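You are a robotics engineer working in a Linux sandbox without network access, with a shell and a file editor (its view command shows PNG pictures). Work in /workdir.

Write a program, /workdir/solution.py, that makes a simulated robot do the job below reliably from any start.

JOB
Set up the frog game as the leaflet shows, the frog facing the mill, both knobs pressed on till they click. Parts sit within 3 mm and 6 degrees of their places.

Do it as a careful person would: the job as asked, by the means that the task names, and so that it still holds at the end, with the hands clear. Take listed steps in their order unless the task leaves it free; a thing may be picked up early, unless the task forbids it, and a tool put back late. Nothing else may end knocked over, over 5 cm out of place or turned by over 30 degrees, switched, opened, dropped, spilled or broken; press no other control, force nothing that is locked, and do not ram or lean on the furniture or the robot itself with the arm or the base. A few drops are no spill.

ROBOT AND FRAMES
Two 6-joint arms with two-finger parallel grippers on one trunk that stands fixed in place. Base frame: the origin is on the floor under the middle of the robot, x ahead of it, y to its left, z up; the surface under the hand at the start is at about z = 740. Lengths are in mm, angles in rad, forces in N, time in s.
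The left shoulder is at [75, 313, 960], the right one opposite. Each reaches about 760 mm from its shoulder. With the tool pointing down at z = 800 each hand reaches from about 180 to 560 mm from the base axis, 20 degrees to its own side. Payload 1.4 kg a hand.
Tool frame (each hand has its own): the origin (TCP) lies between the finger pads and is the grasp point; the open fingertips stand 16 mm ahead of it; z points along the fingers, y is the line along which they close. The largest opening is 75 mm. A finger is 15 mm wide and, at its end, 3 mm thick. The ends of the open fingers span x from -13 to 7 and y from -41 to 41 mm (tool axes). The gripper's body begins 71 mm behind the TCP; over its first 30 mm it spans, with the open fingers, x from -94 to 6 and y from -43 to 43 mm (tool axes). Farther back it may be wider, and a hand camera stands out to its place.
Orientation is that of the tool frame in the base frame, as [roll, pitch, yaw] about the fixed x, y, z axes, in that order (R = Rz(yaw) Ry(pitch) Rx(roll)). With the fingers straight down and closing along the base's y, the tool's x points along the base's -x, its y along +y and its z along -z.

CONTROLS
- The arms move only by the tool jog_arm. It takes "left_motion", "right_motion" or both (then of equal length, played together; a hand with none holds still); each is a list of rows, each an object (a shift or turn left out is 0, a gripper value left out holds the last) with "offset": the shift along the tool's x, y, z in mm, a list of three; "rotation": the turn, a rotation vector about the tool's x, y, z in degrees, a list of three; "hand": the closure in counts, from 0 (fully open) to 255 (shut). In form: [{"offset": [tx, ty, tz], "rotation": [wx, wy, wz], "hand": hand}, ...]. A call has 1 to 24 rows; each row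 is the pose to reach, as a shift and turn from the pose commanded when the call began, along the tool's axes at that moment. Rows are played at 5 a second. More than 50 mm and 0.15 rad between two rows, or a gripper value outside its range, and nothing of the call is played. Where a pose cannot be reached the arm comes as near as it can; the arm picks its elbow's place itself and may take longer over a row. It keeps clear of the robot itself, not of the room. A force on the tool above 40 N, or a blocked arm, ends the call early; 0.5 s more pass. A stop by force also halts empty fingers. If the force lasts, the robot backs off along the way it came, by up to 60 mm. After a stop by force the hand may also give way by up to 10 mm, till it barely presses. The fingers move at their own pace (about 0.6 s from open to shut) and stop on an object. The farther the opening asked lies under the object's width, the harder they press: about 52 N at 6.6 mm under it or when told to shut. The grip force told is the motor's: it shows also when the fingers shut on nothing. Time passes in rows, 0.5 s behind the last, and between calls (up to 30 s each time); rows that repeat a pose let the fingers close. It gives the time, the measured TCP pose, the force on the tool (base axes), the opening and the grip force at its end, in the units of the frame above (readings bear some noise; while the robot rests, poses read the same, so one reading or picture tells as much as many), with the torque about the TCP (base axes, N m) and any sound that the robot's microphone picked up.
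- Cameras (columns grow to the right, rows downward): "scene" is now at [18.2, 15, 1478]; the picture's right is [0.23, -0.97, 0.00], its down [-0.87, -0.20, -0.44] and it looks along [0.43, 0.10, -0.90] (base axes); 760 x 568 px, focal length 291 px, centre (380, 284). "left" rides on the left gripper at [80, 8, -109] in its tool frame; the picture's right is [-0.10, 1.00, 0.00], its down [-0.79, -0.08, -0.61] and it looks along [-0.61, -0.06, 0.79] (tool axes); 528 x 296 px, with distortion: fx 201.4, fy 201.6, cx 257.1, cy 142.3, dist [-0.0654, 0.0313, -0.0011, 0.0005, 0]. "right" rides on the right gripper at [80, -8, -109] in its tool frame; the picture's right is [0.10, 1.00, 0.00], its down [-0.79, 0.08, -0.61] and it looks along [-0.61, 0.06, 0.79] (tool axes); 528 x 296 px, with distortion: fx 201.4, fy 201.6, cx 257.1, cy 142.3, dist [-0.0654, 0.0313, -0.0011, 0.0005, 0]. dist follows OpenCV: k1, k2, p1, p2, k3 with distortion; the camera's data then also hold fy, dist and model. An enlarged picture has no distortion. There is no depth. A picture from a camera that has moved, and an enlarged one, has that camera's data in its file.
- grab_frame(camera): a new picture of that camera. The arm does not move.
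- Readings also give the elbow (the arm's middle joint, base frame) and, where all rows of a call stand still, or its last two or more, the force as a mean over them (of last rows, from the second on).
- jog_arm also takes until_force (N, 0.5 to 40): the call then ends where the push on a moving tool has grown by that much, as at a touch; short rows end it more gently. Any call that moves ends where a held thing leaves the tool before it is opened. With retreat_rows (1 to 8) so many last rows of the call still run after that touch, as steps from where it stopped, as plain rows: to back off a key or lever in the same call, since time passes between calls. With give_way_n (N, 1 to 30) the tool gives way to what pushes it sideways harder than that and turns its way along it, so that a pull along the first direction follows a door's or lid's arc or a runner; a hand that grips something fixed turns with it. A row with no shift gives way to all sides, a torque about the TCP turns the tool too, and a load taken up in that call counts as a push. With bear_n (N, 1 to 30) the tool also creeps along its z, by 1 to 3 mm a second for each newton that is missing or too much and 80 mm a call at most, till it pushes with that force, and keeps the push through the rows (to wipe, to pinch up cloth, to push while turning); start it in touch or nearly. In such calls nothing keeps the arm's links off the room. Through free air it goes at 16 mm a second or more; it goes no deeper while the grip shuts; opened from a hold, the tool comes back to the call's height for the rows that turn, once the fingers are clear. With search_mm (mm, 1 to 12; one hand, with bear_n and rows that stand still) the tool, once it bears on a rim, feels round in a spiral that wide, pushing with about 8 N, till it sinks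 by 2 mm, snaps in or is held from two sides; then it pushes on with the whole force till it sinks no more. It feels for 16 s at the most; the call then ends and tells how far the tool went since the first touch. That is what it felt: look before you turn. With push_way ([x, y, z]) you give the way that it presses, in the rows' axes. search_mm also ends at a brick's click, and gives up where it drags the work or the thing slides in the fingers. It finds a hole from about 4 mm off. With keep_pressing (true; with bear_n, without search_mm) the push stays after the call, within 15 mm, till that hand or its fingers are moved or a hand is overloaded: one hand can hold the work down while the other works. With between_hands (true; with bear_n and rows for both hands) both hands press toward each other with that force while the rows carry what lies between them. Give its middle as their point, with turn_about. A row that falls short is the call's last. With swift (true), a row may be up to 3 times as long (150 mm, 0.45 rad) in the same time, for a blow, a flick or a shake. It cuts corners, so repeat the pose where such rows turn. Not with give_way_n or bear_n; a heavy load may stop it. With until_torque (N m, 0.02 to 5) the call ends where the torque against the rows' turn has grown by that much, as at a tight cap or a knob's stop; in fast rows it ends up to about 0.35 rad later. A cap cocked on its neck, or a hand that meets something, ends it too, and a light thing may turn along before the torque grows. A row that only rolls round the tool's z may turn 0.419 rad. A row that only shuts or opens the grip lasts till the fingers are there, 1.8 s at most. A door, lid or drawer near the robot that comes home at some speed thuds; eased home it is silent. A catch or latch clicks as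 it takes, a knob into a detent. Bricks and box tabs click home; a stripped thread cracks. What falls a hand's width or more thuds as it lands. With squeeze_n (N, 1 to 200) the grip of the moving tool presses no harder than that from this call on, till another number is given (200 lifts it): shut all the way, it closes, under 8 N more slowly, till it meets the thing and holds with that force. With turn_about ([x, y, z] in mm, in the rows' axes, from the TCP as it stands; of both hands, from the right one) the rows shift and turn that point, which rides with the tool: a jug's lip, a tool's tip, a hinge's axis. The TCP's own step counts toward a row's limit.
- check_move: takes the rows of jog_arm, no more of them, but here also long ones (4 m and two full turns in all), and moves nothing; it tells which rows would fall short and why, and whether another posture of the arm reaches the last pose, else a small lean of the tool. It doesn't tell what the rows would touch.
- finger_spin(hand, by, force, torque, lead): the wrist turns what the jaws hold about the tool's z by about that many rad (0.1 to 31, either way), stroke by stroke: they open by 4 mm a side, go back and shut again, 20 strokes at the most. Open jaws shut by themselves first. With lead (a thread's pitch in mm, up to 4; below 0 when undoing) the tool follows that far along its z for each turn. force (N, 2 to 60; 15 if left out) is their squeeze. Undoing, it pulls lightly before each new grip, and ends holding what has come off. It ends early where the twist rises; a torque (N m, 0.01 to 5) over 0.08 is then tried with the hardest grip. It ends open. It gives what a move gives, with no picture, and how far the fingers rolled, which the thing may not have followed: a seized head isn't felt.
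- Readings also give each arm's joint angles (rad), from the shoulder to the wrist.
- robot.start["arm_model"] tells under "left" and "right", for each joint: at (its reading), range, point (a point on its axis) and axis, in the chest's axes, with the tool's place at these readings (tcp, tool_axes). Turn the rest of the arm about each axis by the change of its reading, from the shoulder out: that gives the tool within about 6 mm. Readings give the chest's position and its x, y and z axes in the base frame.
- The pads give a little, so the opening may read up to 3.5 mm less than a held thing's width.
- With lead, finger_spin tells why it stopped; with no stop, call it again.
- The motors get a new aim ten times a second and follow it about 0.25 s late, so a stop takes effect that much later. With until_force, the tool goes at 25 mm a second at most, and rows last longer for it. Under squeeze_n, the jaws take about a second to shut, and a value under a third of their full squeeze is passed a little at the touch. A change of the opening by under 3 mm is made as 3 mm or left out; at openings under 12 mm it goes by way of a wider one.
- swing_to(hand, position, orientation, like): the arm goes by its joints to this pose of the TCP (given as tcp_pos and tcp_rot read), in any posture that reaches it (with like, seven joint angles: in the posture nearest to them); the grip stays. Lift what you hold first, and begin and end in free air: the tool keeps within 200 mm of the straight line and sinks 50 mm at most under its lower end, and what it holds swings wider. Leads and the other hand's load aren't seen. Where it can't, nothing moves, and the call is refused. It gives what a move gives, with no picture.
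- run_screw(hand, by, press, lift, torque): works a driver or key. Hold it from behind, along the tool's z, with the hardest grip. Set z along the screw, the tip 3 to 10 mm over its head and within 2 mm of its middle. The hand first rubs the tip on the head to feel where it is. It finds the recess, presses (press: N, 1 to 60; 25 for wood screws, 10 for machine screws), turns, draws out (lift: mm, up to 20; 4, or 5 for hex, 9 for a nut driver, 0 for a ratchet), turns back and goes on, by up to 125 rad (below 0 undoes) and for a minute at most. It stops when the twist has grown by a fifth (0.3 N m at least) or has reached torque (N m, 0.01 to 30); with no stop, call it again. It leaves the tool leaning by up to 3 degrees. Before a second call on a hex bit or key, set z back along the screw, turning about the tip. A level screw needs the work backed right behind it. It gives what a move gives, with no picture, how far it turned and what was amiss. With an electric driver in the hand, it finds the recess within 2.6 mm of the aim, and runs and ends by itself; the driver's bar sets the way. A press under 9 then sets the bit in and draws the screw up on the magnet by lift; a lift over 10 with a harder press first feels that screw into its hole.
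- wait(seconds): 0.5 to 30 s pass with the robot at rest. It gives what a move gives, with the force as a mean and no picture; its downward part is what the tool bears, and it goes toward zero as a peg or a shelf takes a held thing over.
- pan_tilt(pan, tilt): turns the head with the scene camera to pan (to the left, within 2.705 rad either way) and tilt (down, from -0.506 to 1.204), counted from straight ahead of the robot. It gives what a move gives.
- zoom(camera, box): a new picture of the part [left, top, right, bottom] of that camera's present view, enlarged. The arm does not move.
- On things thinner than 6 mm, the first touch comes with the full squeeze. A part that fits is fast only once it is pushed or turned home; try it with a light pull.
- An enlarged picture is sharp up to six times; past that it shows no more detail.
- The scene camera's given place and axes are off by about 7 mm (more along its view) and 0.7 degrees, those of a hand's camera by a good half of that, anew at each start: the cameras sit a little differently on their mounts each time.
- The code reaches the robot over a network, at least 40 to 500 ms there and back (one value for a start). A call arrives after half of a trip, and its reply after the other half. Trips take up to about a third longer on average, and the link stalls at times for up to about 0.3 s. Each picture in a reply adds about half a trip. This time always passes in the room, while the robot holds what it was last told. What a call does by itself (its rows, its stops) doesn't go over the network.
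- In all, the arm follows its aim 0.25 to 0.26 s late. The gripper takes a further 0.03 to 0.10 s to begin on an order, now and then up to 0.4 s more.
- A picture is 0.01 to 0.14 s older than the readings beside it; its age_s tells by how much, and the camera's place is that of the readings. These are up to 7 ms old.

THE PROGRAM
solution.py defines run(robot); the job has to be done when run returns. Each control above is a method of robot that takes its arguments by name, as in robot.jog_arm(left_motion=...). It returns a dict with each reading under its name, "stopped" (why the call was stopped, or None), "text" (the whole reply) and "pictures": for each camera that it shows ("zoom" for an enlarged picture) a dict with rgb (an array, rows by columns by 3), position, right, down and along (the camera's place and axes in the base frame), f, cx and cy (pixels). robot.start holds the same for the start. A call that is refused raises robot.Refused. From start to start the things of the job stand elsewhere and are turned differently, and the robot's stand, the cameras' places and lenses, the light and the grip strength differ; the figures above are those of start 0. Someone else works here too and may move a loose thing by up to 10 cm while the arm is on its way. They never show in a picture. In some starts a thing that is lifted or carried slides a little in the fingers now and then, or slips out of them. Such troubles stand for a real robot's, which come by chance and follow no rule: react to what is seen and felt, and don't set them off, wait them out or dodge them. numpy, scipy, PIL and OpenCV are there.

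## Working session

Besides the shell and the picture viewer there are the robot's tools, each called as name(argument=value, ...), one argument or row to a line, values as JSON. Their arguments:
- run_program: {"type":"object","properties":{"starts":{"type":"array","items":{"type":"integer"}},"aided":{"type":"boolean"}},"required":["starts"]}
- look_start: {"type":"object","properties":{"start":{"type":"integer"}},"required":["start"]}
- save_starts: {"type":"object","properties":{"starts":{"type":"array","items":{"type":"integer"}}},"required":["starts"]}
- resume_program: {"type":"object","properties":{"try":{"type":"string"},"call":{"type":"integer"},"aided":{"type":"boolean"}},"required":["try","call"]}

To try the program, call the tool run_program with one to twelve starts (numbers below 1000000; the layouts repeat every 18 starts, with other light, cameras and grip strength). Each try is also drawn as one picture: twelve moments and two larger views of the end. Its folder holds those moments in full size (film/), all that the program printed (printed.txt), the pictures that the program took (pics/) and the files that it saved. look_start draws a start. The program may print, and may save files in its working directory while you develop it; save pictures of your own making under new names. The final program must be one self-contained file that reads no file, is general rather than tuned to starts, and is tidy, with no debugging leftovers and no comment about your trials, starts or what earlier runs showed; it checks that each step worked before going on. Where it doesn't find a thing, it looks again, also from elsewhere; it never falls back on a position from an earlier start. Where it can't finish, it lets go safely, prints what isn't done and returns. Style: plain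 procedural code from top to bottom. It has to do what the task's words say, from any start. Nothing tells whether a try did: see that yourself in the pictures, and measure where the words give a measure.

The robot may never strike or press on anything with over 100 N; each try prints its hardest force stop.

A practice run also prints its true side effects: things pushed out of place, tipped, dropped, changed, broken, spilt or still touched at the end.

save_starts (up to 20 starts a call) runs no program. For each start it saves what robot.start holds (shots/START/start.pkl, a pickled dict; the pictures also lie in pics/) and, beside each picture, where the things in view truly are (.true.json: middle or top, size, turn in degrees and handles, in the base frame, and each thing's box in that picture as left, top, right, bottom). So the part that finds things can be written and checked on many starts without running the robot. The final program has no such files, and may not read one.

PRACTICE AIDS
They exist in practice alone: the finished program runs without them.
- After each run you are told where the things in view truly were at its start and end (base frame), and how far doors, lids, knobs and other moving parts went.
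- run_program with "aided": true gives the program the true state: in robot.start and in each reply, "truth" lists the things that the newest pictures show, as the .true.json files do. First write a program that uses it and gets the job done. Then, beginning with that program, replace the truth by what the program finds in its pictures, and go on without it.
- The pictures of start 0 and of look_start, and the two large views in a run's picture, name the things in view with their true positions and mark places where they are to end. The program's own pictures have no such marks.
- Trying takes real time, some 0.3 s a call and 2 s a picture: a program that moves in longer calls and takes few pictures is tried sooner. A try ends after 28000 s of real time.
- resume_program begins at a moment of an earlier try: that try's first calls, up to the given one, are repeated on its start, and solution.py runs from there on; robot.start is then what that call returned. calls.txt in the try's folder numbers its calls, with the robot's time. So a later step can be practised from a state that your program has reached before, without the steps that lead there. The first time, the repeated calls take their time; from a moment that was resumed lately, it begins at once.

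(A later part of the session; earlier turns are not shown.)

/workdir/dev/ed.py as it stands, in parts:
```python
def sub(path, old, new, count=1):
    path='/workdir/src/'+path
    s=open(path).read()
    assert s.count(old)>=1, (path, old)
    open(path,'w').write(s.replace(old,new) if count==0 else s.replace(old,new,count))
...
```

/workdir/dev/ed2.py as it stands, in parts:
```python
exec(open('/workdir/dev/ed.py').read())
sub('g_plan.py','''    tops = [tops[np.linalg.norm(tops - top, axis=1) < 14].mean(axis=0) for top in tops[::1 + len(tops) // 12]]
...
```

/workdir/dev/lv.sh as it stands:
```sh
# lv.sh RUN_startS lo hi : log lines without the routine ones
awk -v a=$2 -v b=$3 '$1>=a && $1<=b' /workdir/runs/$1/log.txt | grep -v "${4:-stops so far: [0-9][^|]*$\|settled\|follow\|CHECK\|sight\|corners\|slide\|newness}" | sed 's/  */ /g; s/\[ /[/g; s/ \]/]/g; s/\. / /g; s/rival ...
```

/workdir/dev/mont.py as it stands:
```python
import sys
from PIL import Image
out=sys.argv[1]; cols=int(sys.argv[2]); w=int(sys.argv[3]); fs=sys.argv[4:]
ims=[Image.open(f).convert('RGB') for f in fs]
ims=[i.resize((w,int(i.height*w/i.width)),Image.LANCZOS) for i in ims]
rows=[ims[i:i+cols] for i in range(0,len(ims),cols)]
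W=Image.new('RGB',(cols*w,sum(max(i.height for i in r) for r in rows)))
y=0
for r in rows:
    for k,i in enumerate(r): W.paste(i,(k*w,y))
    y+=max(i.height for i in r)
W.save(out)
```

```bash
cd /workdir; python - <<'EOF'
exec(open('/workdir/dev/ed.py').read())
import re
s=open('/workdir/src/a_geo.py').read()
s=re.sub(r'def wrapped\(.*?\n\n\n?(?=\S)','',s,count=1,flags=re.S)
open('/workdir/src/a_geo.py','w').write(s)
EOF
sed -n 68,84p src/a_geo.py; grep -n "wrapped" src/*.py dev/rp.py dev/chaos.py; sh dev/build.sh; cp -r src src_028
```

```text
def unit(vector):
    return vector / (np.linalg.norm(vector, axis=-1, keepdims=True) + 1e-12)


def heading(frame):
    return np.arctan2(frame[1, 0], frame[0, 0])


# ---------------------------------------------------------------- solids: unions of convex pieces

def box(xs, ys, zs):
    return np.array([(x, y, z) for x in xs for y in ys for z in zs], float)


def prism(outline, axis, ends):
    """A convex outline drawn out along the axis (0, 1 or 2)."""
    return np.vstack([np.insert(np.array(outline, float), axis, end, axis=1) for end in ends])
2682 solution.py
```

run_program(
  starts=[36,37,38,39,40,41,42,43,44,45,46,47],
)

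```text
start 36: the program ran to its end; ended at 1326 s after 887 calls; force stops 0; side effects: none; picture: runs/028_start36/film.png
truly, at the start (base frame, mm): tall post middle [511.0, 350.0, 794.0], turned -93.0 degrees; short post middle [396.0, 269.0, 769.0], turned -63.0 degrees; tall post middle [574.0, 432.0, 794.0], turned -84.0 degrees; short post middle [378.0, 405.0, 769.0], turned -110.0 degrees; back panel middle [540.0, 310.0, 792.0], turned 0.0 degrees; side panel middle [540.0, 260.0, 784.0], turned 0.0 degrees; side panel middle [540.0, 210.0, 784.0], turned 0.0 degrees; cast frog middle [655.0, -268.0, 773.0], turned -99.0 degrees; mill frame middle [560.0, -236.0, 763.0], turned -128.0 degrees; paddle wheel middle [446.0, -243.0, 753.0], turned -56.0 degrees; bridge middle [603.0, -369.0, 767.0], turned -104.0 degrees; bridge middle [496.0, -341.0, 767.0], turned -119.0 degrees; post knob middle [375.0, -271.0, 754.0], turned -117.0 degrees; post knob middle [387.0, -341.0, 754.0], turned -69.0 degrees
truly, at the end (base frame, mm): tall post middle [651.0, -155.0, 812.0], turned -180.0 degrees; short post middle [447.0, -156.0, 787.0], turned -180.0 degrees; tall post middle [650.0, 129.0, 812.0], turned -90.0 degrees; short post middle [446.0, 128.0, 787.0], turned -180.0 degrees; back panel middle [650.0, -13.0, 821.0], turned -90.0 degrees; side panel middle [549.0, 129.0, 813.0], turned 0.0 degrees; side panel middle [550.0, -155.0, 813.0], turned 0.0 degrees; cast frog middle [588.0, -13.0, 798.0], turned -90.0 degrees; mill frame middle [491.0, -13.0, 788.0], turned -90.0 degrees; paddle wheel middle [490.0, -11.0, 799.0], turned 90.0 degrees; bridge middle [509.0, -100.0, 792.0], turned -90.0 degrees; bridge middle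 [508.0, 72.0, 792.0], turned -89.0 degrees; post knob middle [650.0, 129.0, 871.0], turned -59.0 degrees; post knob middle [651.0, -155.0, 871.0], turned -46.0 degrees
The frog game is set up.

start 37: the program ran to its end; ended at 1226 s after 833 calls; force stops 0; side effects: none; picture: runs/028_start37/film.png
truly, at the start (base frame, mm): tall post middle [740.0, 301.0, 794.0], turned -92.0 degrees; short post middle [493.0, 390.0, 769.0], turned -63.0 degrees; tall post middle [612.0, 429.0, 794.0], turned -84.0 degrees; short post middle [496.0, 443.0, 769.0], turned -58.0 degrees; back panel middle [540.0, 310.0, 792.0], turned 0.0 degrees; side panel middle [540.0, 260.0, 784.0], turned 0.0 degrees; side panel middle [540.0, 210.0, 784.0], turned 0.0 degrees; cast frog middle [649.0, -259.0, 773.0], turned -64.0 degrees; mill frame middle [512.0, -231.0, 763.0], turned -101.0 degrees; paddle wheel middle [401.0, -246.0, 753.0], turned -55.0 degrees; bridge middle [599.0, -355.0, 767.0], turned -110.0 degrees; bridge middle [506.0, -380.0, 767.0], turned -76.0 degrees; post knob middle [409.0, -313.0, 754.0], turned -106.0 degrees; post knob middle [535.0, -460.0, 754.0], turned -73.0 degrees
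truly, at the end (base frame, mm): tall post middle [650.0, -157.0, 812.0], turned -180.0 degrees; short post middle [446.0, -157.0, 787.0], turned -90.0 degrees; tall post middle [650.0, 127.0, 812.0], turned -90.0 degrees; short post middle [446.0, 127.0, 787.0], turned -180.0 degrees; back panel middle [650.0, -15.0, 821.0], turned -90.0 degrees; side panel middle [548.0, 127.0, 813.0], turned 0.0 degrees; side panel middle [549.0, -157.0, 813.0], turned 0.0 degrees; cast frog middle [587.0, -15.0, 798.0], turned -90.0 degrees; mill frame middle [490.0, -15.0, 788.0], turned -90.0 degrees; paddle wheel middle [489.0, -13.0, 799.0], turned 90.0 degrees; bridge middle [508.0, -101.0, 792.0], turned -90.0 degrees; bridge middle [508.0, 71.0, 792.0], turned 90.0 degrees; post knob middle [650.0, 127.0, 871.0], turned -51.0 degrees; post knob middle [650.0, -157.0, 871.0], turned -37.0 degrees
The frog game is set up.

start 38: the program ran to its end; ended at 1221 s after 784 calls; force stops 0; side effects: none; picture: runs/028_start38/film.png
truly, at the start (base frame, mm): short post middle [436.0, 345.0, 769.0], turned -125.0 degrees; tall post middle [625.0, 345.0, 794.0], turned -61.0 degrees; short post middle [350.0, 361.0, 769.0], turned -65.0 degrees; back panel middle [540.0, 310.0, 792.0], turned 0.0 degrees; side panel middle [540.0, 260.0, 784.0], turned 0.0 degrees; side panel middle [540.0, 210.0, 784.0], turned 0.0 degrees; cast frog middle [635.0, -230.0, 773.0], turned -109.0 degrees; mill frame middle [541.0, -276.0, 763.0], turned -83.0 degrees; paddle wheel middle [333.0, -255.0, 753.0], turned -66.0 degrees; bridge middle [620.0, -313.0, 767.0], turned -88.0 degrees; bridge middle [533.0, -422.0, 767.0], turned -120.0 degrees; post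 knob middle [459.0, -219.0, 754.0], turned -103.0 degrees; post knob middle [426.0, -451.0, 754.0], turned -72.0 degrees; game board middle [550.0, -15.0, 757.0], turned -90.0 degrees
truly, at the end (base frame, mm): tall post middle [652.0, 126.0, 812.0], turned -90.0 degrees; short post middle [447.0, 127.0, 787.0], turned 180.0 degrees; tall post middle [650.0, -159.0, 812.0], turned -91.0 degrees; short post middle [446.0, -157.0, 787.0], turned 180.0 degrees; back panel middle [651.0, -17.0, 821.0], turned -90.0 degrees; side panel middle [550.0, 126.0, 813.0], turned 0.0 degrees; side panel middle [549.0, -158.0, 813.0], turned -1.0 degrees; cast frog middle [588.0, -16.0, 798.0], turned -90.0 degrees; mill frame middle [491.0, -16.0, 788.0], turned -90.0 degrees; paddle wheel middle [490.0, -14.0, 799.0], turned 90.0 degrees; bridge middle [509.0, 70.0, 792.0], turned -90.0 degrees; bridge middle [508.0, -102.0, 792.0], turned -91.0 degrees; post knob middle [652.0, 126.0, 871.0], turned -63.0 degrees; post knob middle [650.0, -159.0, 871.0], turned -74.0 degrees
The frog game is set up.

start 39: the program ran to its end; ended at 1336 s after 955 calls; force stops 0; side effects: none; picture: runs/028_start39/film.png
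truly, at the start (base frame, mm): tall post middle [766.0, 260.0, 794.0], turned -87.0 degrees; short post middle [494.0, 357.0, 769.0], turned -112.0 degrees; tall post middle [565.0, 352.0, 794.0], turned -70.0 degrees; short post middle [306.0, 268.0, 769.0], turned -114.0 degrees; back panel middle [540.0, 310.0, 792.0], turned 0.0 degrees; side panel middle [540.0, 260.0, 784.0], turned 0.0 degrees; side panel middle [540.0, 210.0, 784.0], turned 0.0 degrees; cast frog middle [636.0, -280.0, 773.0], turned -99.0 degrees; mill frame middle [503.0, -255.0, 763.0], turned -129.0 degrees; paddle wheel middle [326.0, -151.0, 753.0], turned -58.0 degrees; bridge middle [613.0, -382.0, 767.0], turned -116.0 degrees; bridge middle [516.0, -346.0, 767.0], turned -117.0 degrees; post knob middle [398.0, -359.0, 754.0], turned -114.0 degrees; post knob middle [310.0, -398.0, 754.0], turned -98.0 degrees
truly, at the end (base frame, mm): tall post middle [651.0, -157.0, 812.0], turned 180.0 degrees; short post middle [447.0, 128.0, 787.0], turned 180.0 degrees; tall post middle [652.0, 127.0, 812.0], turned 180.0 degrees; short post middle [447.0, -156.0, 787.0], turned 180.0 degrees; back panel middle [651.0, -15.0, 821.0], turned -90.0 degrees; side panel middle [550.0, 127.0, 813.0], turned 0.0 degrees; side panel middle [549.0, -156.0, 813.0], turned 0.0 degrees; cast frog middle [588.0, -15.0, 798.0], turned -90.0 degrees; mill frame middle [491.0, -14.0, 788.0], turned -90.0 degrees; paddle wheel middle [491.0, -13.0, 799.0], turned -90.0 degrees; bridge middle [509.0, -100.0, 792.0], turned -90.0 degrees; bridge middle [510.0, 71.0, 792.0], turned -90.0 degrees; post knob middle [652.0, 127.0, 871.0], turned -29.0 degrees; post knob middle [651.0, -157.0, 871.0], turned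 -92.0 degrees
The frog game is set up.

start 40: the program ran to its end; ended at 1392 s after 839 calls; force stops 0; side effects: none; picture: runs/028_start40/film.png
truly, at the start (base frame, mm): tall post middle [774.0, 344.0, 794.0], turned -83.0 degrees; short post middle [376.0, 341.0, 769.0], turned -102.0 degrees; tall post middle [566.0, 438.0, 794.0], turned -58.0 degrees; short post middle [516.0, 399.0, 769.0], turned -56.0 degrees; back panel middle [540.0, 310.0, 792.0], turned 0.0 degrees; side panel middle [540.0, 260.0, 784.0], turned 0.0 degrees; side panel middle [540.0, 210.0, 784.0], turned 0.0 degrees; cast frog middle [626.0, -287.0, 773.0], turned -48.0 degrees; mill frame middle [491.0, -252.0, 763.0], turned -70.0 degrees; paddle wheel middle [363.0, -272.0, 753.0], turned -94.0 degrees; bridge middle [702.0, -397.0, 767.0], turned -115.0 degrees; bridge middle [515.0, -339.0, 767.0], turned -61.0 degrees; post knob middle [522.0, -413.0, 754.0], turned -107.0 degrees; post knob middle [321.0, -390.0, 754.0], turned -63.0 degrees
truly, at the end (base frame, mm): tall post middle [652.0, -157.0, 812.0], turned 180.0 degrees; short post middle [448.0, -156.0, 787.0], turned 180.0 degrees; tall post middle [653.0, 127.0, 812.0], turned -90.0 degrees; short post middle [449.0, 128.0, 787.0], turned 180.0 degrees; back panel middle [652.0, -14.0, 821.0], turned -90.0 degrees; side panel middle [552.0, 128.0, 813.0], turned 0.0 degrees; side panel middle [551.0, -156.0, 813.0], turned 0.0 degrees; cast frog middle [590.0, -14.0, 798.0], turned -90.0 degrees; mill frame middle [493.0, -14.0, 788.0], turned -90.0 degrees; paddle wheel middle [493.0, -15.0, 799.0], turned -90.0 degrees; bridge middle [511.0, -100.0, 792.0], turned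 -90.0 degrees; bridge middle [511.0, 71.0, 792.0], turned 90.0 degrees; post knob middle [653.0, 127.0, 871.0], turned -32.0 degrees; post knob middle [652.0, -157.0, 871.0], turned -12.0 degrees
The frog game is set up.

start 41: the program ran to its end; ended at 1179 s after 842 calls; force stops 0; side effects: none; picture: runs/028_start41/film.png
truly, at the start (base frame, mm): tall post middle [681.0, 415.0, 794.0], turned -108.0 degrees; short post middle [497.0, 376.0, 769.0], turned -115.0 degrees; tall post middle [678.0, 361.0, 794.0], turned -113.0 degrees; short post middle [330.0, 342.0, 769.0], turned -121.0 degrees; back panel middle [540.0, 310.0, 792.0], turned 0.0 degrees; side panel middle [540.0, 260.0, 784.0], turned 0.0 degrees; side panel middle [540.0, 210.0, 784.0], turned 0.0 degrees; cast frog middle [673.0, -249.0, 773.0], turned -85.0 degrees; mill frame middle [562.0, -241.0, 763.0], turned -83.0 degrees; paddle wheel middle [453.0, -271.0, 753.0], turned -57.0 degrees; bridge middle [597.0, -348.0, 767.0], turned -103.0 degrees; bridge middle [503.0, -427.0, 767.0], turned -116.0 degrees; post knob middle [460.0, -348.0, 754.0], turned -98.0 degrees; post knob middle [332.0, -378.0, 754.0], turned -57.0 degrees
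truly, at the end (base frame, mm): tall post middle [652.0, 128.0, 812.0], turned -90.0 degrees; short post middle [447.0, 128.0, 787.0], turned 90.0 degrees; tall post middle [651.0, -156.0, 812.0], turned 180.0 degrees; short post middle [447.0, -155.0, 787.0], turned 180.0 degrees; back panel middle [651.0, -14.0, 821.0], turned -90.0 degrees; side panel middle [550.0, 129.0, 813.0], turned 0.0 degrees; side panel middle [550.0, -155.0, 813.0], turned 0.0 degrees; cast frog middle [589.0, -14.0, 798.0], turned -90.0 degrees; mill frame middle [491.0, -13.0, 788.0], turned -90.0 degrees; paddle wheel middle [491.0, -14.0, 799.0], turned 90.0 degrees; bridge middle [510.0, 72.0, 792.0], turned -90.0 degrees; bridge middle [509.0, -100.0, 792.0], turned -90.0 degrees; post knob middle [652.0, 128.0, 871.0], turned -43.0 degrees; post knob middle [651.0, -156.0, 871.0], turned -33.0 degrees
The frog game is set up.

start 42: the program ran to its end; ended at 1122 s after 896 calls; force stops 0; side effects: none; picture: runs/028_start42/film.png
truly, at the start (base frame, mm): tall post middle [550.0, 440.0, 794.0], turned -119.0 degrees; short post middle [542.0, 391.0, 769.0], turned -110.0 degrees; tall post middle [483.0, 351.0, 794.0], turned -60.0 degrees; short post middle [482.0, 413.0, 769.0], turned -84.0 degrees; back panel middle [540.0, 310.0, 792.0], turned 0.0 degrees; side panel middle [540.0, 260.0, 784.0], turned 0.0 degrees; side panel middle [540.0, 210.0, 784.0], turned 0.0 degrees; cast frog middle [697.0, -275.0, 773.0], turned -82.0 degrees; mill frame middle [495.0, -282.0, 763.0], turned -118.0 degrees; paddle wheel middle [330.0, -224.0, 753.0], turned -105.0 degrees; bridge middle [689.0, -408.0, 767.0], turned -83.0 degrees; bridge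 middle [499.0, -398.0, 767.0], turned -79.0 degrees; post knob middle [573.0, -324.0, 754.0], turned -109.0 degrees; post knob middle [311.0, -369.0, 754.0], turned -50.0 degrees
truly, at the end (base frame, mm): tall post middle [653.0, 127.0, 812.0], turned 180.0 degrees; short post middle [449.0, 128.0, 787.0], turned 180.0 degrees; tall post middle [652.0, -156.0, 812.0], turned -90.0 degrees; short post middle [448.0, -155.0, 787.0], turned 180.0 degrees; back panel middle [652.0, -15.0, 821.0], turned -90.0 degrees; side panel middle [551.0, 128.0, 813.0], turned 0.0 degrees; side panel middle [550.0, -155.0, 813.0], turned 0.0 degrees; cast frog middle [590.0, -14.0, 798.0], turned -90.0 degrees; mill frame middle [493.0, -14.0, 788.0], turned -90.0 degrees; paddle wheel middle [492.0, -11.0, 799.0], turned -90.0 degrees; bridge middle [510.0, -100.0, 792.0], turned -91.0 degrees; bridge middle [511.0, 72.0, 792.0], turned 90.0 degrees; post knob middle [653.0, 127.0, 871.0], turned -29.0 degrees; post knob middle [652.0, -156.0, 871.0], turned 68.0 degrees
The frog game is set up.

start 43: the program ran to its end; ended at 1040 s after 819 calls; force stops 0; side effects: none; picture: runs/028_start43/film.png
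truly, at the start (base frame, mm): tall post middle [575.0, 448.0, 794.0], turned -112.0 degrees; short post middle [362.0, 332.0, 769.0], turned -85.0 degrees; tall post middle [542.0, 367.0, 794.0], turned -107.0 degrees; short post middle [418.0, 430.0, 769.0], turned -94.0 degrees; back panel middle [540.0, 310.0, 792.0], turned 0.0 degrees; side panel middle [540.0, 260.0, 784.0], turned 0.0 degrees; side panel middle [540.0, 210.0, 784.0], turned 0.0 degrees; cast frog middle [613.0, -287.0, 773.0], turned -73.0 degrees; mill frame middle [478.0, -280.0, 763.0], turned -95.0 degrees; paddle wheel middle [361.0, -227.0, 753.0], turned -69.0 degrees; bridge middle [736.0, -356.0, 767.0], turned -111.0 degrees; bridge middle [580.0, -399.0, 767.0], turned -98.0 degrees; post knob middle [411.0, -304.0, 754.0], turned -63.0 degrees; post knob middle [488.0, -353.0, 754.0], turned -81.0 degrees
truly, at the end (base frame, mm): tall post middle [649.0, 128.0, 812.0], turned -90.0 degrees; short post middle [446.0, -157.0, 787.0], turned -180.0 degrees; tall post middle [650.0, -156.0, 812.0], turned -180.0 degrees; short post middle [445.0, 127.0, 787.0], turned -180.0 degrees; back panel middle [649.0, -14.0, 821.0], turned -90.0 degrees; side panel middle [547.0, 128.0, 813.0], turned 0.0 degrees; side panel middle [549.0, -157.0, 813.0], turned 0.0 degrees; cast frog middle [587.0, -15.0, 798.0], turned -90.0 degrees; mill frame middle [489.0, -14.0, 788.0], turned -90.0 degrees; paddle wheel middle [489.0, -16.0, 799.0], turned 90.0 degrees; bridge middle [508.0, -101.0, 792.0], turned -90.0 degrees; bridge middle [507.0, 71.0, 792.0], turned -90.0 degrees; post knob middle [649.0, 128.0, 871.0], turned 9.0 degrees; post knob middle [650.0, -156.0, 871.0], turned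 -57.0 degrees
The frog game is set up.

start 44: the program ran to its end; ended at 1115 s after 817 calls; force stops 0; side effects: none; picture: runs/028_start44/film.png
truly, at the start (base frame, mm): tall post middle [727.0, 298.0, 794.0], turned -62.0 degrees; short post middle [451.0, 344.0, 769.0], turned -74.0 degrees; tall post middle [662.0, 369.0, 794.0], turned -57.0 degrees; short post middle [325.0, 377.0, 769.0], turned -53.0 degrees; back panel middle [540.0, 310.0, 792.0], turned 0.0 degrees; side panel middle [540.0, 260.0, 784.0], turned 0.0 degrees; side panel middle [540.0, 210.0, 784.0], turned 0.0 degrees; cast frog middle [670.0, -276.0, 773.0], turned -103.0 degrees; mill frame middle [580.0, -290.0, 763.0], turned -113.0 degrees; paddle wheel middle [412.0, -228.0, 753.0], turned -88.0 degrees; bridge middle [673.0, -400.0, 767.0], turned -90.0 degrees; bridge middle [587.0, -377.0, 767.0], turned -58.0 degrees; post knob middle [512.0, -301.0, 754.0], turned -99.0 degrees; post knob middle [440.0, -460.0, 754.0], turned -91.0 degrees
truly, at the end (base frame, mm): tall post middle [651.0, -155.0, 812.0], turned -180.0 degrees; short post middle [447.0, -156.0, 787.0], turned -90.0 degrees; tall post middle [650.0, 128.0, 812.0], turned -90.0 degrees; short post middle [446.0, 128.0, 787.0], turned -180.0 degrees; back panel middle [650.0, -14.0, 821.0], turned -90.0 degrees; side panel middle [548.0, 128.0, 813.0], turned 0.0 degrees; side panel middle [550.0, -156.0, 813.0], turned 0.0 degrees; cast frog middle [588.0, -14.0, 798.0], turned -90.0 degrees; mill frame middle [490.0, -14.0, 788.0], turned -90.0 degrees; paddle wheel middle [490.0, -16.0, 799.0], turned -90.0 degrees; bridge middle [509.0, -100.0, 792.0], turned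 -90.0 degrees; bridge middle [508.0, 72.0, 792.0], turned 90.0 degrees; post knob middle [650.0, 128.0, 871.0], turned -58.0 degrees; post knob middle [651.0, -155.0, 871.0], turned -49.0 degrees
The frog game is set up.

start 45: the program ran to its end; ended at 1086 s after 886 calls; force stops 0; side effects: none; picture: runs/028_start45/film.png
truly, at the start (base frame, mm): tall post middle [608.0, 370.0, 794.0], turned -116.0 degrees; short post middle [461.0, 368.0, 769.0], turned -102.0 degrees; tall post middle [637.0, 435.0, 794.0], turned -95.0 degrees; short post middle [320.0, 318.0, 769.0], turned -101.0 degrees; back panel middle [540.0, 310.0, 792.0], turned 0.0 degrees; side panel middle [540.0, 260.0, 784.0], turned 0.0 degrees; side panel middle [540.0, 210.0, 784.0], turned 0.0 degrees; cast frog middle [660.0, -245.0, 773.0], turned -98.0 degrees; mill frame middle [550.0, -234.0, 763.0], turned -85.0 degrees; paddle wheel middle [346.0, -187.0, 753.0], turned -62.0 degrees; bridge middle [698.0, -344.0, 767.0], turned -134.0 degrees; bridge middle [543.0, -373.0, 767.0], turned -57.0 degrees; post knob middle [341.0, -335.0, 754.0], turned -100.0 degrees; post knob middle [468.0, -415.0, 754.0], turned -119.0 degrees
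truly, at the end (base frame, mm): tall post middle [655.0, -159.0, 812.0], turned -180.0 degrees; short post middle [451.0, 124.0, 787.0], turned 90.0 degrees; tall post middle [655.0, 126.0, 812.0], turned -90.0 degrees; short post middle [451.0, -159.0, 787.0], turned -180.0 degrees; back panel middle [654.0, -18.0, 821.0], turned -90.0 degrees; side panel middle [553.0, 125.0, 813.0], turned 0.0 degrees; side panel middle [554.0, -159.0, 813.0], turned 0.0 degrees; cast frog middle [592.0, -17.0, 798.0], turned -90.0 degrees; mill frame middle [495.0, -17.0, 788.0], turned -90.0 degrees; paddle wheel middle [495.0, -18.0, 799.0], turned 90.0 degrees; bridge middle [513.0, -103.0, 792.0], turned -90.0 degrees; bridge middle [513.0, 68.0, 792.0], turned 90.0 degrees; post knob middle [655.0, 126.0, 871.0], turned -44.0 degrees; post knob middle [655.0, -159.0, 871.0], turned -87.0 degrees
The frog game is set up.

start 46: the program ran to its end; ended at 1109 s after 804 calls; force stops 0; side effects: none; picture: runs/028_start46/film.png
truly, at the start (base frame, mm): tall post middle [729.0, 373.0, 794.0], turned -58.0 degrees; short post middle [372.0, 348.0, 769.0], turned -120.0 degrees; tall post middle [629.0, 411.0, 794.0], turned -54.0 degrees; short post middle [473.0, 447.0, 769.0], turned -118.0 degrees; back panel middle [540.0, 310.0, 792.0], turned 0.0 degrees; side panel middle [540.0, 260.0, 784.0], turned 0.0 degrees; side panel middle [540.0, 210.0, 784.0], turned 0.0 degrees; cast frog middle [687.0, -242.0, 773.0], turned -82.0 degrees; mill frame middle [523.0, -235.0, 763.0], turned -118.0 degrees; paddle wheel middle [386.0, -239.0, 753.0], turned -97.0 degrees; bridge middle [620.0, -383.0, 767.0], turned -59.0 degrees; bridge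 middle [517.0, -360.0, 767.0], turned -117.0 degrees; post knob middle [425.0, -316.0, 754.0], turned -89.0 degrees; post knob middle [357.0, -408.0, 754.0], turned -123.0 degrees
truly, at the end (base frame, mm): tall post middle [650.0, -156.0, 812.0], turned -180.0 degrees; short post middle [446.0, -156.0, 787.0], turned -180.0 degrees; tall post middle [649.0, 127.0, 812.0], turned -90.0 degrees; short post middle [445.0, 127.0, 787.0], turned -180.0 degrees; back panel middle [649.0, -14.0, 821.0], turned -90.0 degrees; side panel middle [548.0, 127.0, 813.0], turned 0.0 degrees; side panel middle [548.0, -156.0, 813.0], turned 0.0 degrees; cast frog middle [587.0, -15.0, 798.0], turned -90.0 degrees; mill frame middle [489.0, -15.0, 788.0], turned -90.0 degrees; paddle wheel middle [489.0, -14.0, 799.0], turned -90.0 degrees; bridge middle [508.0, -100.0, 792.0], turned 90.0 degrees; bridge middle [508.0, 71.0, 792.0], turned -90.0 degrees; post knob middle [649.0, 127.0, 871.0], turned -24.0 degrees; post knob middle [650.0, -156.0, 871.0], turned -84.0 degrees
The frog game is set up.

start 47: the program ran to its end; ended at 1450 s after 976 calls; force stops 0; side effects: none; picture: runs/028_start47/film.png
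truly, at the start (base frame, mm): tall post middle [700.0, 276.0, 794.0], turned -66.0 degrees; short post middle [432.0, 348.0, 769.0], turned -73.0 degrees; tall post middle [643.0, 344.0, 794.0], turned -89.0 degrees; short post middle [443.0, 452.0, 769.0], turned -107.0 degrees; back panel middle [540.0, 310.0, 792.0], turned 0.0 degrees; side panel middle [540.0, 260.0, 784.0], turned 0.0 degrees; side panel middle [540.0, 210.0, 784.0], turned 0.0 degrees; cast frog middle [633.0, -252.0, 773.0], turned -64.0 degrees; mill frame middle [509.0, -269.0, 763.0], turned -126.0 degrees; paddle wheel middle [390.0, -158.0, 753.0], turned -76.0 degrees; bridge middle [750.0, -291.0, 767.0], turned -128.0 degrees; bridge middle [575.0, -422.0, 767.0], turned -102.0 degrees; post knob middle [314.0, -262.0, 754.0], turned -96.0 degrees; post knob middle [516.0, -405.0, 754.0], turned -77.0 degrees
truly, at the end (base frame, mm): tall post middle [650.0, -158.0, 812.0], turned 180.0 degrees; short post middle [446.0, -157.0, 787.0], turned -90.0 degrees; tall post middle [651.0, 127.0, 812.0], turned -91.0 degrees; short post middle [446.0, 127.0, 787.0], turned 180.0 degrees; back panel middle [650.0, -16.0, 821.0], turned -90.0 degrees; side panel middle [549.0, 127.0, 813.0], turned 0.0 degrees; side panel middle [548.0, -158.0, 813.0], turned 0.0 degrees; cast frog middle [587.0, -15.0, 798.0], turned -90.0 degrees; mill frame middle [490.0, -15.0, 788.0], turned -90.0 degrees; paddle wheel middle [490.0, -15.0, 799.0], turned -90.0 degrees; bridge middle [508.0, -101.0, 792.0], turned -90.0 degrees; bridge middle [508.0, 71.0, 792.0], turned -90.0 degrees; post knob middle [651.0, 127.0, 871.0], turned -60.0 degrees; post knob middle [650.0, -158.0, 871.0], turned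 -55.0 degrees
The frog game is set up.
```

```bash
cd /workdir; python dev/sum.py 028 | cut -c1-220; sed -n '/^def mill_kind/,/^def bridge_kind/p' src/b_parts.py; grep -h "^[0-9]* bore" runs/028_*/log.txt | awk '{print $3}' | sort -n | tr '\n' ' '
```

```text
36: su20 le15 le15 pu38 fr46~ mi43~ wh64~ br50~ br67~ TP42~ TP43~ SP42~ SP62~ BP64~ SP56~ SP55~ kn62~ kn41~ pu26 END () 1324.70
37: su22 le15 le15 pu34 fr46~ mi38~ wh47~ br39~ br60~ TP40~ TP38~ SP49~ SP39~ BP61~ SP52~ SP77~ kn59~ kn39~ pu27 END () 1225.30
38: su23 le15 le15 pu34 fr5~[moved@97] fr42~ mi40~ wh54~ br40~ br38~ TP42~ TP37~ SP37~ SP39~ BP62~ SP55~ SP52~ kn41~ kn47~ pu27 END () 1219.40
39: su21 le15 le15 pu62 fr47~ mi18~[DROP@182] mi62~ wh57~ br40~ br41~ TP42~ TP62~ SP42~ SP17~[DROP@562] SP48~ BP60~ SP60~ SP51~ kn46~ kn18~[DROP@862] kn48~[board was lost from sight@915] pu35[board was lost from sight@95
40: su21 le15 le15 pu38 fr41~ mi50~ wh46~ br39~ br25~ br40~ TP43~ TP37~ SP49~ SP41~ BP59~ SP79~ SP51~ kn40~ kn44~ pu28 END () 1390.00
41: su21 le15 le15 pu38 fr46~ mi43~ wh44~ br42~ br60~ TP48~ TP42~ SP42~ SP41~ BP63~ SP62~ SP60~ kn10~[moved@719] kn42~ kn42~ pu27 END () 1178.50
42: su24 le15 le15 pu8[moved@63] pu33 fr38~ mi37~ wh49~ br41~ br26~ br59~ TP40~ TP99~ SP47~ SP39~ BP60~ SP62~ SP51~ kn44~ kn39~ pu29 END () 1122.10
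43: su20 le15 le15 pu33 fr43~ mi37~ wh42~ br44~ br22~ br39~ TP43~ TP42~ SP39~ SP46~ BP58~ SP65~ SP55~ kn55~ kn38~ pu30 END () 1039.50
44: su21 le15 le15 pu34 fr41~ mi37~ wh68~ br40~ br25~ br39~ TP39~ TP48~ SP44~ SP36~ BP56~ SP53~ SP55~ kn44~ kn41~ pu28 END () 1114.00
45: su21 le15 le15 pu57 fr41~ mi41~ wh44~ br65~ br43~ TP43~ TP48~ SP36~ SP58~ BP69~ SP61~ SP64~ kn54~ kn39~ pu36 END () 1085.60
46: su20 le15 le15 pu33 fr47~ mi59~ wh45~ br38~ br40~ TP43~ TP43~ SP45~ SP38~ BP62~ SP54~ SP55~ kn50~ kn39~ pu27 END () 1108.60
47: su24 le15 le15 pu55 fr40~ mi5~[moved@161] mi36~ wh68~ br25~[right arm fell short@289] [lost bridge@301] br66 br40~ TP40~ TP40~ SP39~ SP38~ BP58~ SP58~ SP54~ kn106~[knob does not go in@850] kn40~ kn39~ pu29 END () 144
def mill_kind():
    stem = prism([(-10.9, 12), (10.9, 12), (9.5, 31), (-9.5, 31)], 1, (24, 30))
    prong = prism([(3.7, 31), (9.5, 31), (8.4, 46), (6.1, 46), (3.7, 41.6)], 1, (24, 30))
    pieces = [box((-22, 22), (-32, 32), (0, 12))] + mirrored(stem) + [p for half in mirrored(prong, 0) for p in mirrored(half)]
    shapes = [solid(pieces, 1.5, "red"), solid([box((-15, 15), (-21, 21), (12, 12.2))], 1.5)]
    grips = [((0, 0, 28), Y, 60, 0), ((0, 0, 36), Y, 60, 0.4), ((0, 27, 30), Y, 6, 1.5), ((0, 27, 32), X, 19, 2.5),
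             ((0, 0, 13), X, 44, 2)]
    return kind_of(shapes, [(MILL_X, 0, -9)], grips, 2, ((22, 32), (44, 64)))


def wheel_kind():
    plates = [box((-17.2, 17.2), (-21, 21), (-1.7, 1.7)) @ rot_y(angle) for angle in (np.pi / 4, -np.pi / 4)]
    axle = lathe([(2.5, -33), (2.5, 33)], 1, 12)
    twins = [pose(rotation=rot_z(flip) @ rot_y(k * np.pi / 2)) for flip in (0, np.pi) for k in range(4)]
    grips = [((0, 0, 6), X, 27, 0), ((0, 0, 8), Y, 42, 3)]
    return kind_of([solid(plates, 1.5, "yellow"), solid([axle], 1.5, "dark", True)], [(MILL_X, 0, 24.5)], grips, twins=twins,
                   hull=solid([box((-13.4, 13.4), (-21, 21), (-13.4, 13.4)), axle], 2))


def bridge_kind():
0.89 0.91 0.92 0.92 0.93 0.93 0.94 0.94 0.95 0.95 0.95 0.96 0.97 0.97 0.97 0.98 0.98 0.99 0.99 0.99 1.00 1.00 1.01 1.02 1.03 1.03 
```

View /workdir/runs/028_start42/film.png

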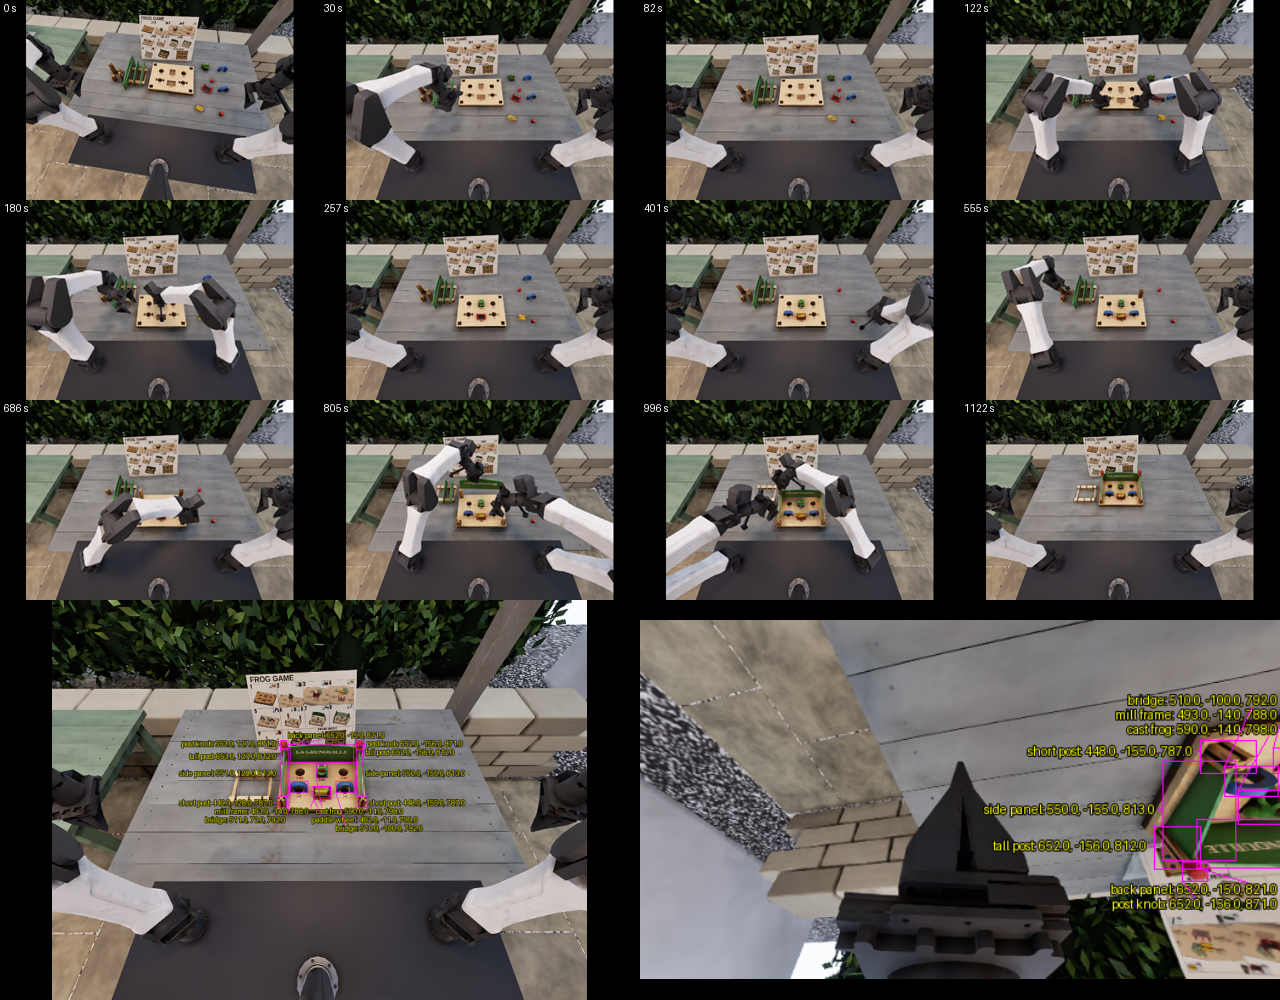

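```bash
cd /workdir; for s in 36 37 38 42 43 44 40 47; do echo "== $s"; awk '/STEP wheel/{f=1} /STEP bridge/{f=0} f' runs/028_start$s/log.txt | grep "PLAN\|above\|below\|sink\|rests\|look_closer" | cut -c1-130 | tail -7; done
```

```text
== 36
235 sink [-0.1  0.5  5. ] [ 0.5 -0.  -0. ] [-0.9 -0.8  1. ]
236 sink [0.1 0.5 4.1] [ 0.4 -0.  -0.1] [-0.5 -0.1  0.5]
237 sink [0.8 1.4 0.9] [ 0.4 -0.  -0.3] [-2.4 -1.8 -0.7]
238 sink [1.4 1.6 1.5] [ 0.2 -0.3 -0.2] [-0.1 -0.9 -0.2]
239 sink [1.4 1.8 1.5] [ 0.2 -0.2 -0.3] [ 0.3  0.3 -0.2]
242 rests [0.9 1.5 1.7] [-0.5 -0.1  0.3]
250 fit look_closer wheel 0.76 0 ((l 0.73 150) (s 0.79 150)) [-0.   1.6 -0.1 -1.2 -9.2 -0.6] 
== 37
211 below [0.5 0.7 0.4]
212 sink [-0.9  0.4  2.8] [ 0.1  0.1 -0.5] [-0.6 -1.4 -0.3]
213 sink [-0.9  0.7  1. ] [ 0.1 -0.  -0.4] [0.7 0.3 2.1]
214 sink [-0.9  0.7  1. ] [ 0.1 -0.  -0.4] [ 0.8 -0.4  2.9]
215 sink [-0.5  0.2  0.5] [ 0.1 -0.2 -0.1] [0.3 0.4 6.7]
218 rests [0.1 0.7 0.4] [ 0.5 -1.1 -0.7]
226 fit look_closer wheel 0.69 0 ((s 0.59 150) (l 0.80 140)) [-0.2  1.4 -0.1 -0.3 -4.1 -0. ] 
== 38
225 below [-0.6  0.6  1.5]
226 sink [-0.   0.3  4.3] [-0.1 -0.1 -0.5] [ 0.3  0.  -0.3]
227 sink [0.1 0.5 1.8] [-0.1 -0.1 -0.5] [-0.9  0.   0.3]
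228 sink [-0.4  0.7  0.9] [-0.1 -0.1 -0.4] [-0.3 -1.6  1.5]
229 sink [-0.3  0.8  0. ] [-0.  -0.2 -0.5] [1.4 0.8 3.8]
232 rests [-0.1  1.7  0.3] [ 0.3 -0.2 -0.3]
240 fit look_closer wheel 0.59 0 ((l 0.55 150) (s 0.64 150)) [-1.7  2.3  0.3  1.  -2.7 -0.5] 
== 42
215 above [-0.  0.  0.] [-0.4  0.5  0.4]
216 below [-0.8  2.3 -0.9]
218 below [-0.3  3.2 -1.2]
219 sink [0.2 3.  1.7] [ 0.8 -0.1 -0. ] [-1.6 -3.   0.2]
220 sink [0.4 2.8 0.3] [ 0.7 -0.1 -0. ] [-1.1 -0.5  0.3]
223 rests [0.8 3.  0.6] [1.3 0.9 0.2]
231 fit look_closer wheel 0.57 0 ((s 0.65 150) (l 0.49 150)) [ 0.3  2.  -0.1 -0.3 -9.1  0.4] 
== 43
174 PLAN wheel right 1.70 True 27 [-0.   2.1  9.9] [  0.   -0.3 -10. ] (49 49) False
199 above [0. 0. 0.] [-0.2  0.7 -0.3]
200 below [-1.5 -0.4 -1.7]
202 below [-1.5  0.8 -2.6]
203 sink [-1.3 -0.4 -0.2] [-0.   0.2 -0.2] [-1.8 -3.   3.1]
206 rests [-0.9 -0.6  1. ] [-0.2 -0.4  0.2]
214 fit look_closer wheel 0.69 0 ((l 0.74 150) (s 0.64 150)) [-1.  -1.3  0.2 -0.4 -8.6 -0.2] 
== 44
225 sink [-0.5 -0.8  6.2] [-0.2  0.2 -0.3] [-0.3 -2.4  0.5]
226 sink [-0.1  0.1  3.1] [-0.2  0.2 -0.3] [ 0.4 -0.7 -0.4]
227 sink [-0.5 -0.5  1.4] [-0.3  0.3 -0.3] [-1.1 -1.3  0.1]
228 sink [-0.4 -0.4  1.5] [-0.3  0.3 -0.3] [-0.7 -1.1 -0.1]
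229 sink [ 0.  -0.4  1. ] [-0.4 -0.  -0.2] [-1.3 -1.5  1.4]
232 rests [-0.9 -1.   0.6] [-1.5  0.4  0.9]
240 fit look_closer wheel 0.73 0 ((s 0.70 150) (l 0.76 150)) [-0.2 -1.4  0.3 -0.1  8.7 -0. ] 
== 40
219 above [0. 0. 0.] [ 0.8 -0.5  0.6]
220 below [-0.2 -1.  -0.9]
222 below [-0.3 -0.3 -0.8]
223 sink [-0.8 -0.4  1.5] [ 0.3 -0.  -0.5] [-0.2  0.9  0.4]
224 sink [-1.1 -0.7 -0. ] [ 0.3 -0.  -0.5] [-1.3 -2.8  2.5]
227 rests [-0.9 -0.2  0.5] [1.4 0.6 0.1]
235 fit look_closer wheel 0.79 0 ((l 0.89 128) (s 0.71 150)) [ 0.4 -0.7  0.1 -1.   8.6 -0.8] 
== 47
254 above [0. 0. 0.] [-0.5 -0.2 -0.6]
255 below [-0.3  0.2  0.4]
257 below [-0.5  0.1  0.6]
258 sink [-0.5 -0.1  3.8] [0.  0.  0.1] [ 0.  -0.2  1.7]
259 sink [-0.6  0.   0.4] [-0.1  0.   0.1] [ 0.3 -1.4  2.4]
262 rests [-1.  -0.2  0.5] [0.3 0.3 0.2]
270 fit look_closer wheel 0.58 0 ((r 0.49 141) (s 0.67 150)) [0.  0.  0.3 0.9 8.7 0.1] 
```

```bash
cd /workdir; grep -h "follow board" runs/028_start39/log.txt | awk '{print $1, $NF}' | tr '\n' ';' | cut -c1-1200; echo; for s in 36 37 38 40 41 42 43 44 45 46 47; do grep -h "follow board" runs/028_start$s/log.txt | awk '{print $NF}' | sort -n | head -1; done | tr '\n' ' '; sh dev/lv.sh 028_start39 905 960 | cut -c1-150; sed -n '/^def learn_arm/,$p' src/h_board.py
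```

```text
54 0.86;87 0.89;103 0.78;105 0.76;107 0.77;109 0.80;111 0.82;118 0.90;162 0.92;167 0.90;187 0.90;247 0.95;252 0.93;306 0.93;311 0.93;348 0.93;353 0.93;391 0.94;396 0.94;435 0.94;440 0.95;499 0.96;504 0.95;543 0.96;548 0.95;567 0.95;616 0.94;621 0.96;678 0.94;683 0.96;740 0.96;745 0.96;793 0.95;798 0.96;841 0.96;846 0.97;866 0.97;912 0.00;913 0.00;914 0.00;915 0.00;917 0.96;925 0.92;939 0.86;941 0.84;943 0.76;945 0.66;947 0.58;948 0.25;949 0.29;950 0.40;954 0.92;

0.71 0.70 0.69 0.71 0.67 0.65 0.64 0.67 0.63 0.67 0.59 905 press 10 [-0.3 -1.6 -2.3] [-0.5 0.3 -0.5] [-0.4 0.2 14.1]
906 HEARD snap
906 press 15 [-2.1 -3.1 -5.1] [-1 0.9 -0.8] [-1.9 -0.1 17.]
918 STEP push 1
931 TEXT left hand out of reach, approached as far as the arm can: row 2 (row 2: the arm would meet the robot's body; short by 6.0 mm and 0.0 rad)
955 END () 1334.60
def learn_arm(hand):
    """Shows the board to the hand's camera from several sides, to learn how the arm's readings err."""
    side = SIDES[hand]
    for offset, yaw, lean in LOOKS:
        tool = upright_tool(WORLD["board"][:3, 3] + np.multiply(offset, (1, side, 1)), side * yaw, lean)
        if reach(hand, tool)[1] > 5:
            travel(hand, tool, WIDEST)
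            sight_board(hand)
    park(hand)


def slide_board(goal, grips):
    """Slides the board to the goal in strokes; grips holds the tools' poses in the board's frame.

    The wrists are soft, so each arm is told the force it has to bring, which grows while the board lags.
    The board sticks when it is nudged, so all strokes are long ones.
    """
    way = unit(goal[:3, 3] - WORLD["board"][:3, 3])
    forces = dict.fromkeys(SIDES, 3.0)
    for _ in range(12):
        before = WORLD["board"]
        twist = twist_between(before, goal)
        left = twist[:3] @ way
        if left < 5:
            break
        boards = [motion(twist * share, before[:3, 3]) @ before for share in np.linspace(0, 1 / np.ceil(left / 50), 4)]
        aims = {hand: paced(hand, [pushing(hand, board @ grips[hand], forces[hand] * way) for board in boards], 6) for hand in SIDES}
        count = max(map(len, aims.values()))
        play({hand: [rows[(k + 1) * len(rows) // count - 1 if k else 0] for k in range(count)] for hand, rows in aims.items()})
        gone = np.mean([(tool_at(hand) - before @ grips[hand])[:3, 3] @ way for hand in SIDES])
        move_board(shifted(before, gone * way))
        follow_board(3)
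        for hand in SIDES:
            place = (WORLD["board"] @ grips[hand])[:3, 3]
            log("slide", hand, forces[hand], ARMS[hand]["force"], twist_between(WORLD["board"] @ grips[hand], tool_at(hand)) * [1, 1, 1, 57, 57, 57])
            miss = place - tool_at(hand)[:3, 3]
            if np.linalg.norm(miss) > 20:
                raise Setback("the %s hand slipped off the board" % hand)
            if abs(miss[2]) > 4:
                ARMS[hand]["sag"] = ARMS[hand]["sag"] + np.linalg.solve(joint_rates(hand, ARMS[hand]["joints"]), np.r_[miss * Z, ORIGIN])
            forces[hand] += np.clip(0.2 * ((boards[-1] @ grips[hand])[:3, 3] - place) @ way, -3, 3)
    play({hand: paced(hand, [pushing(hand, WORLD["board"] @ grips[hand])], 6) for hand in SIDES})


def reach_for_board(grips, opening, back):
    """Brings both hands down to their grips on the board, this much short of them."""
    for hand in SIDES:
        travel(hand, shifted(WORLD["board"] @ grips[hand], back + 55 * Z), opening)
        sight_board(hand)
    follow_board()
    for hand in SIDES:
        tool = shifted(WORLD["board"] @ grips[hand], back)
        move(hand, [shifted(tool, 28 * Z)])
        settle(hand, shifted(tool, 28 * Z))
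        move(hand, [shifted(tool, 16 * Z)], 8)
        settle(hand, shifted(tool, 16 * Z))
        move(hand, [tool], 6)


def leave_board(back):
    tools = {hand: shifted(tool_at(hand), back) for hand in SIDES}
    play({hand: paced(hand, straight(hand, [tool, shifted(tool, 60 * Z)]), 10) for hand, tool in tools.items()})
    for hand in SIDES:
        park(hand)


def pull_board():
    """Draws the board toward the robot by the front walls of its two front post sockets."""
    grips = {hand: upright_tool((3.7 - BOARD_HALF[0], side * (POST_Y + 4), 0), -side * np.pi / 2, 0.3) @ pose((-2, 0, -6.5))
             for hand, side in SIDES.items()}
    reach_for_board(grips, 22, 0 * X)
    for hand in SIDES:
        set_fingers(hand, 0)
        log("pinch", ARMS[hand]["opening"])
    try:
        if not all(3 < arm["opening"] < 11 for arm in ARMS.values()):
            raise Setback("the fingers missed the board's wall")
        slide_board(shifted(WORLD["home"], (WORK_X - WORLD["home"][0, 3]) * X), grips)
    finally:
        for hand in SIDES:
            set_fingers(hand, 22)
        leave_board(0 * X)


def board_is_home():
    return np.linalg.norm((WORLD["board"] - WORLD["home"])[:3, 3]) < 20


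def push_board():
    """Pushes the board back to where it lay, with shut fingers on its front face."""
    grips = {hand: pose((-BOARD_HALF[0] - 2.5, side * 135, -22), rot_y(-0.22)) @ upright_tool((0, 0, 0), -side * np.pi / 2, 0.15)
             @ pose((-2, 0, -16)) for hand, side in SIDES.items()}
    reach_for_board(grips, 0, -7 * X)
    try:
        slide_board(WORLD["home"], grips)
    finally:
        leave_board(-10 * X)
```

```bash
cd /workdir; ls runs/028_start39/pics | grep "^91[1-3]\|^94[78]" ; python dev/mont.py dev/m.png 3 420 runs/028_start39/pics/912_*.png runs/028_start39/pics/915_*.png runs/028_start39/pics/948_*.png; grep "^89[0-9] \|^9[01][0-9] " runs/028_start39/log.txt | grep "watch\|SETBACK\|follow" | cut -c1-140
```

```text
913_zoom.json
913_zoom.png
912 follow board [375.1 -21.9 774. ] -0.44 0.00
913 follow board [375.1 -21.9 774. ] -0.44 0.00
914 follow board [375.1 -21.9 774. ] -0.44 0.00
915 follow board [375.1 -21.9 774. ] -0.44 0.00
915 SETBACK the board was lost from sight 
917 follow board [375.1 -21.9 774. ] -0.44 0.96Traceback (most recent call last):
  File "/workdir/dev/mont.py", line 4, in <module>
    ims=[Image.open(f).convert('RGB') for f in fs]
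         ~~~~~~~~~~^^^
    fp = builtins.open(filename, "rb")
FileNotFoundError: [Errno 2] No such file or directory: 'runs/028_start39/pics/912_*.png'
```

View /workdir/dev/m.png

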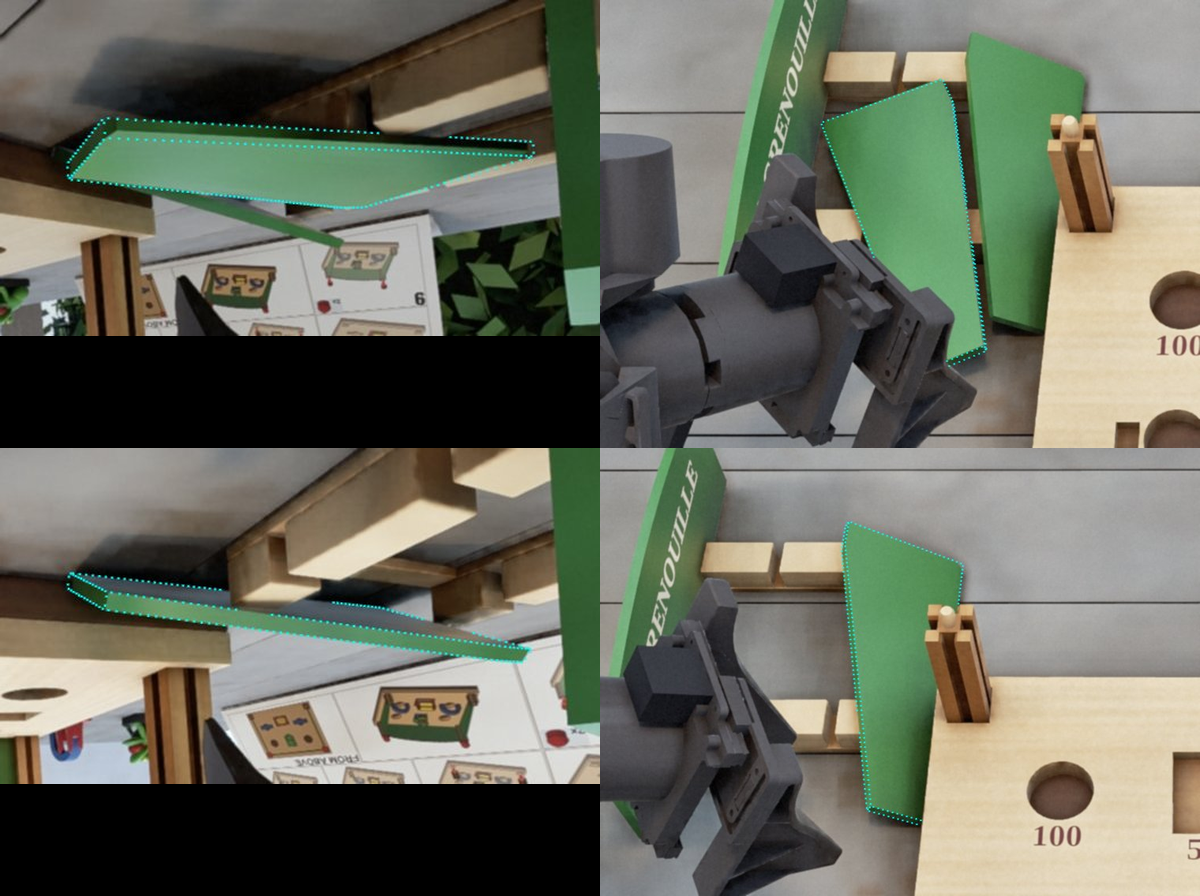

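```bash
cd /workdir; ls runs/028_start39/pics | grep "^9[1-5].*png" | tr '\n' ' '; python dev/mont.py dev/m.png 2 500 runs/028_start39/pics/913_zoom.png $(ls runs/028_start39/pics/9[45]*png | tail -3)
```

```text
910_zoom.png 913_zoom.png 920_zoom.png 921_zoom.png 927_zoom.png 928_zoom.png 929_zoom.png 932_zoom.png 933_zoom.png 934_zoom.png 935_zoom.png 939_zoom.png 941_zoom.png 945_zoom.png 946_zoom.png 950_zoom.png 951_zoom.png 952_zoom.png 953_zoom.png 954_zoom.png 955_zoom.png 
```

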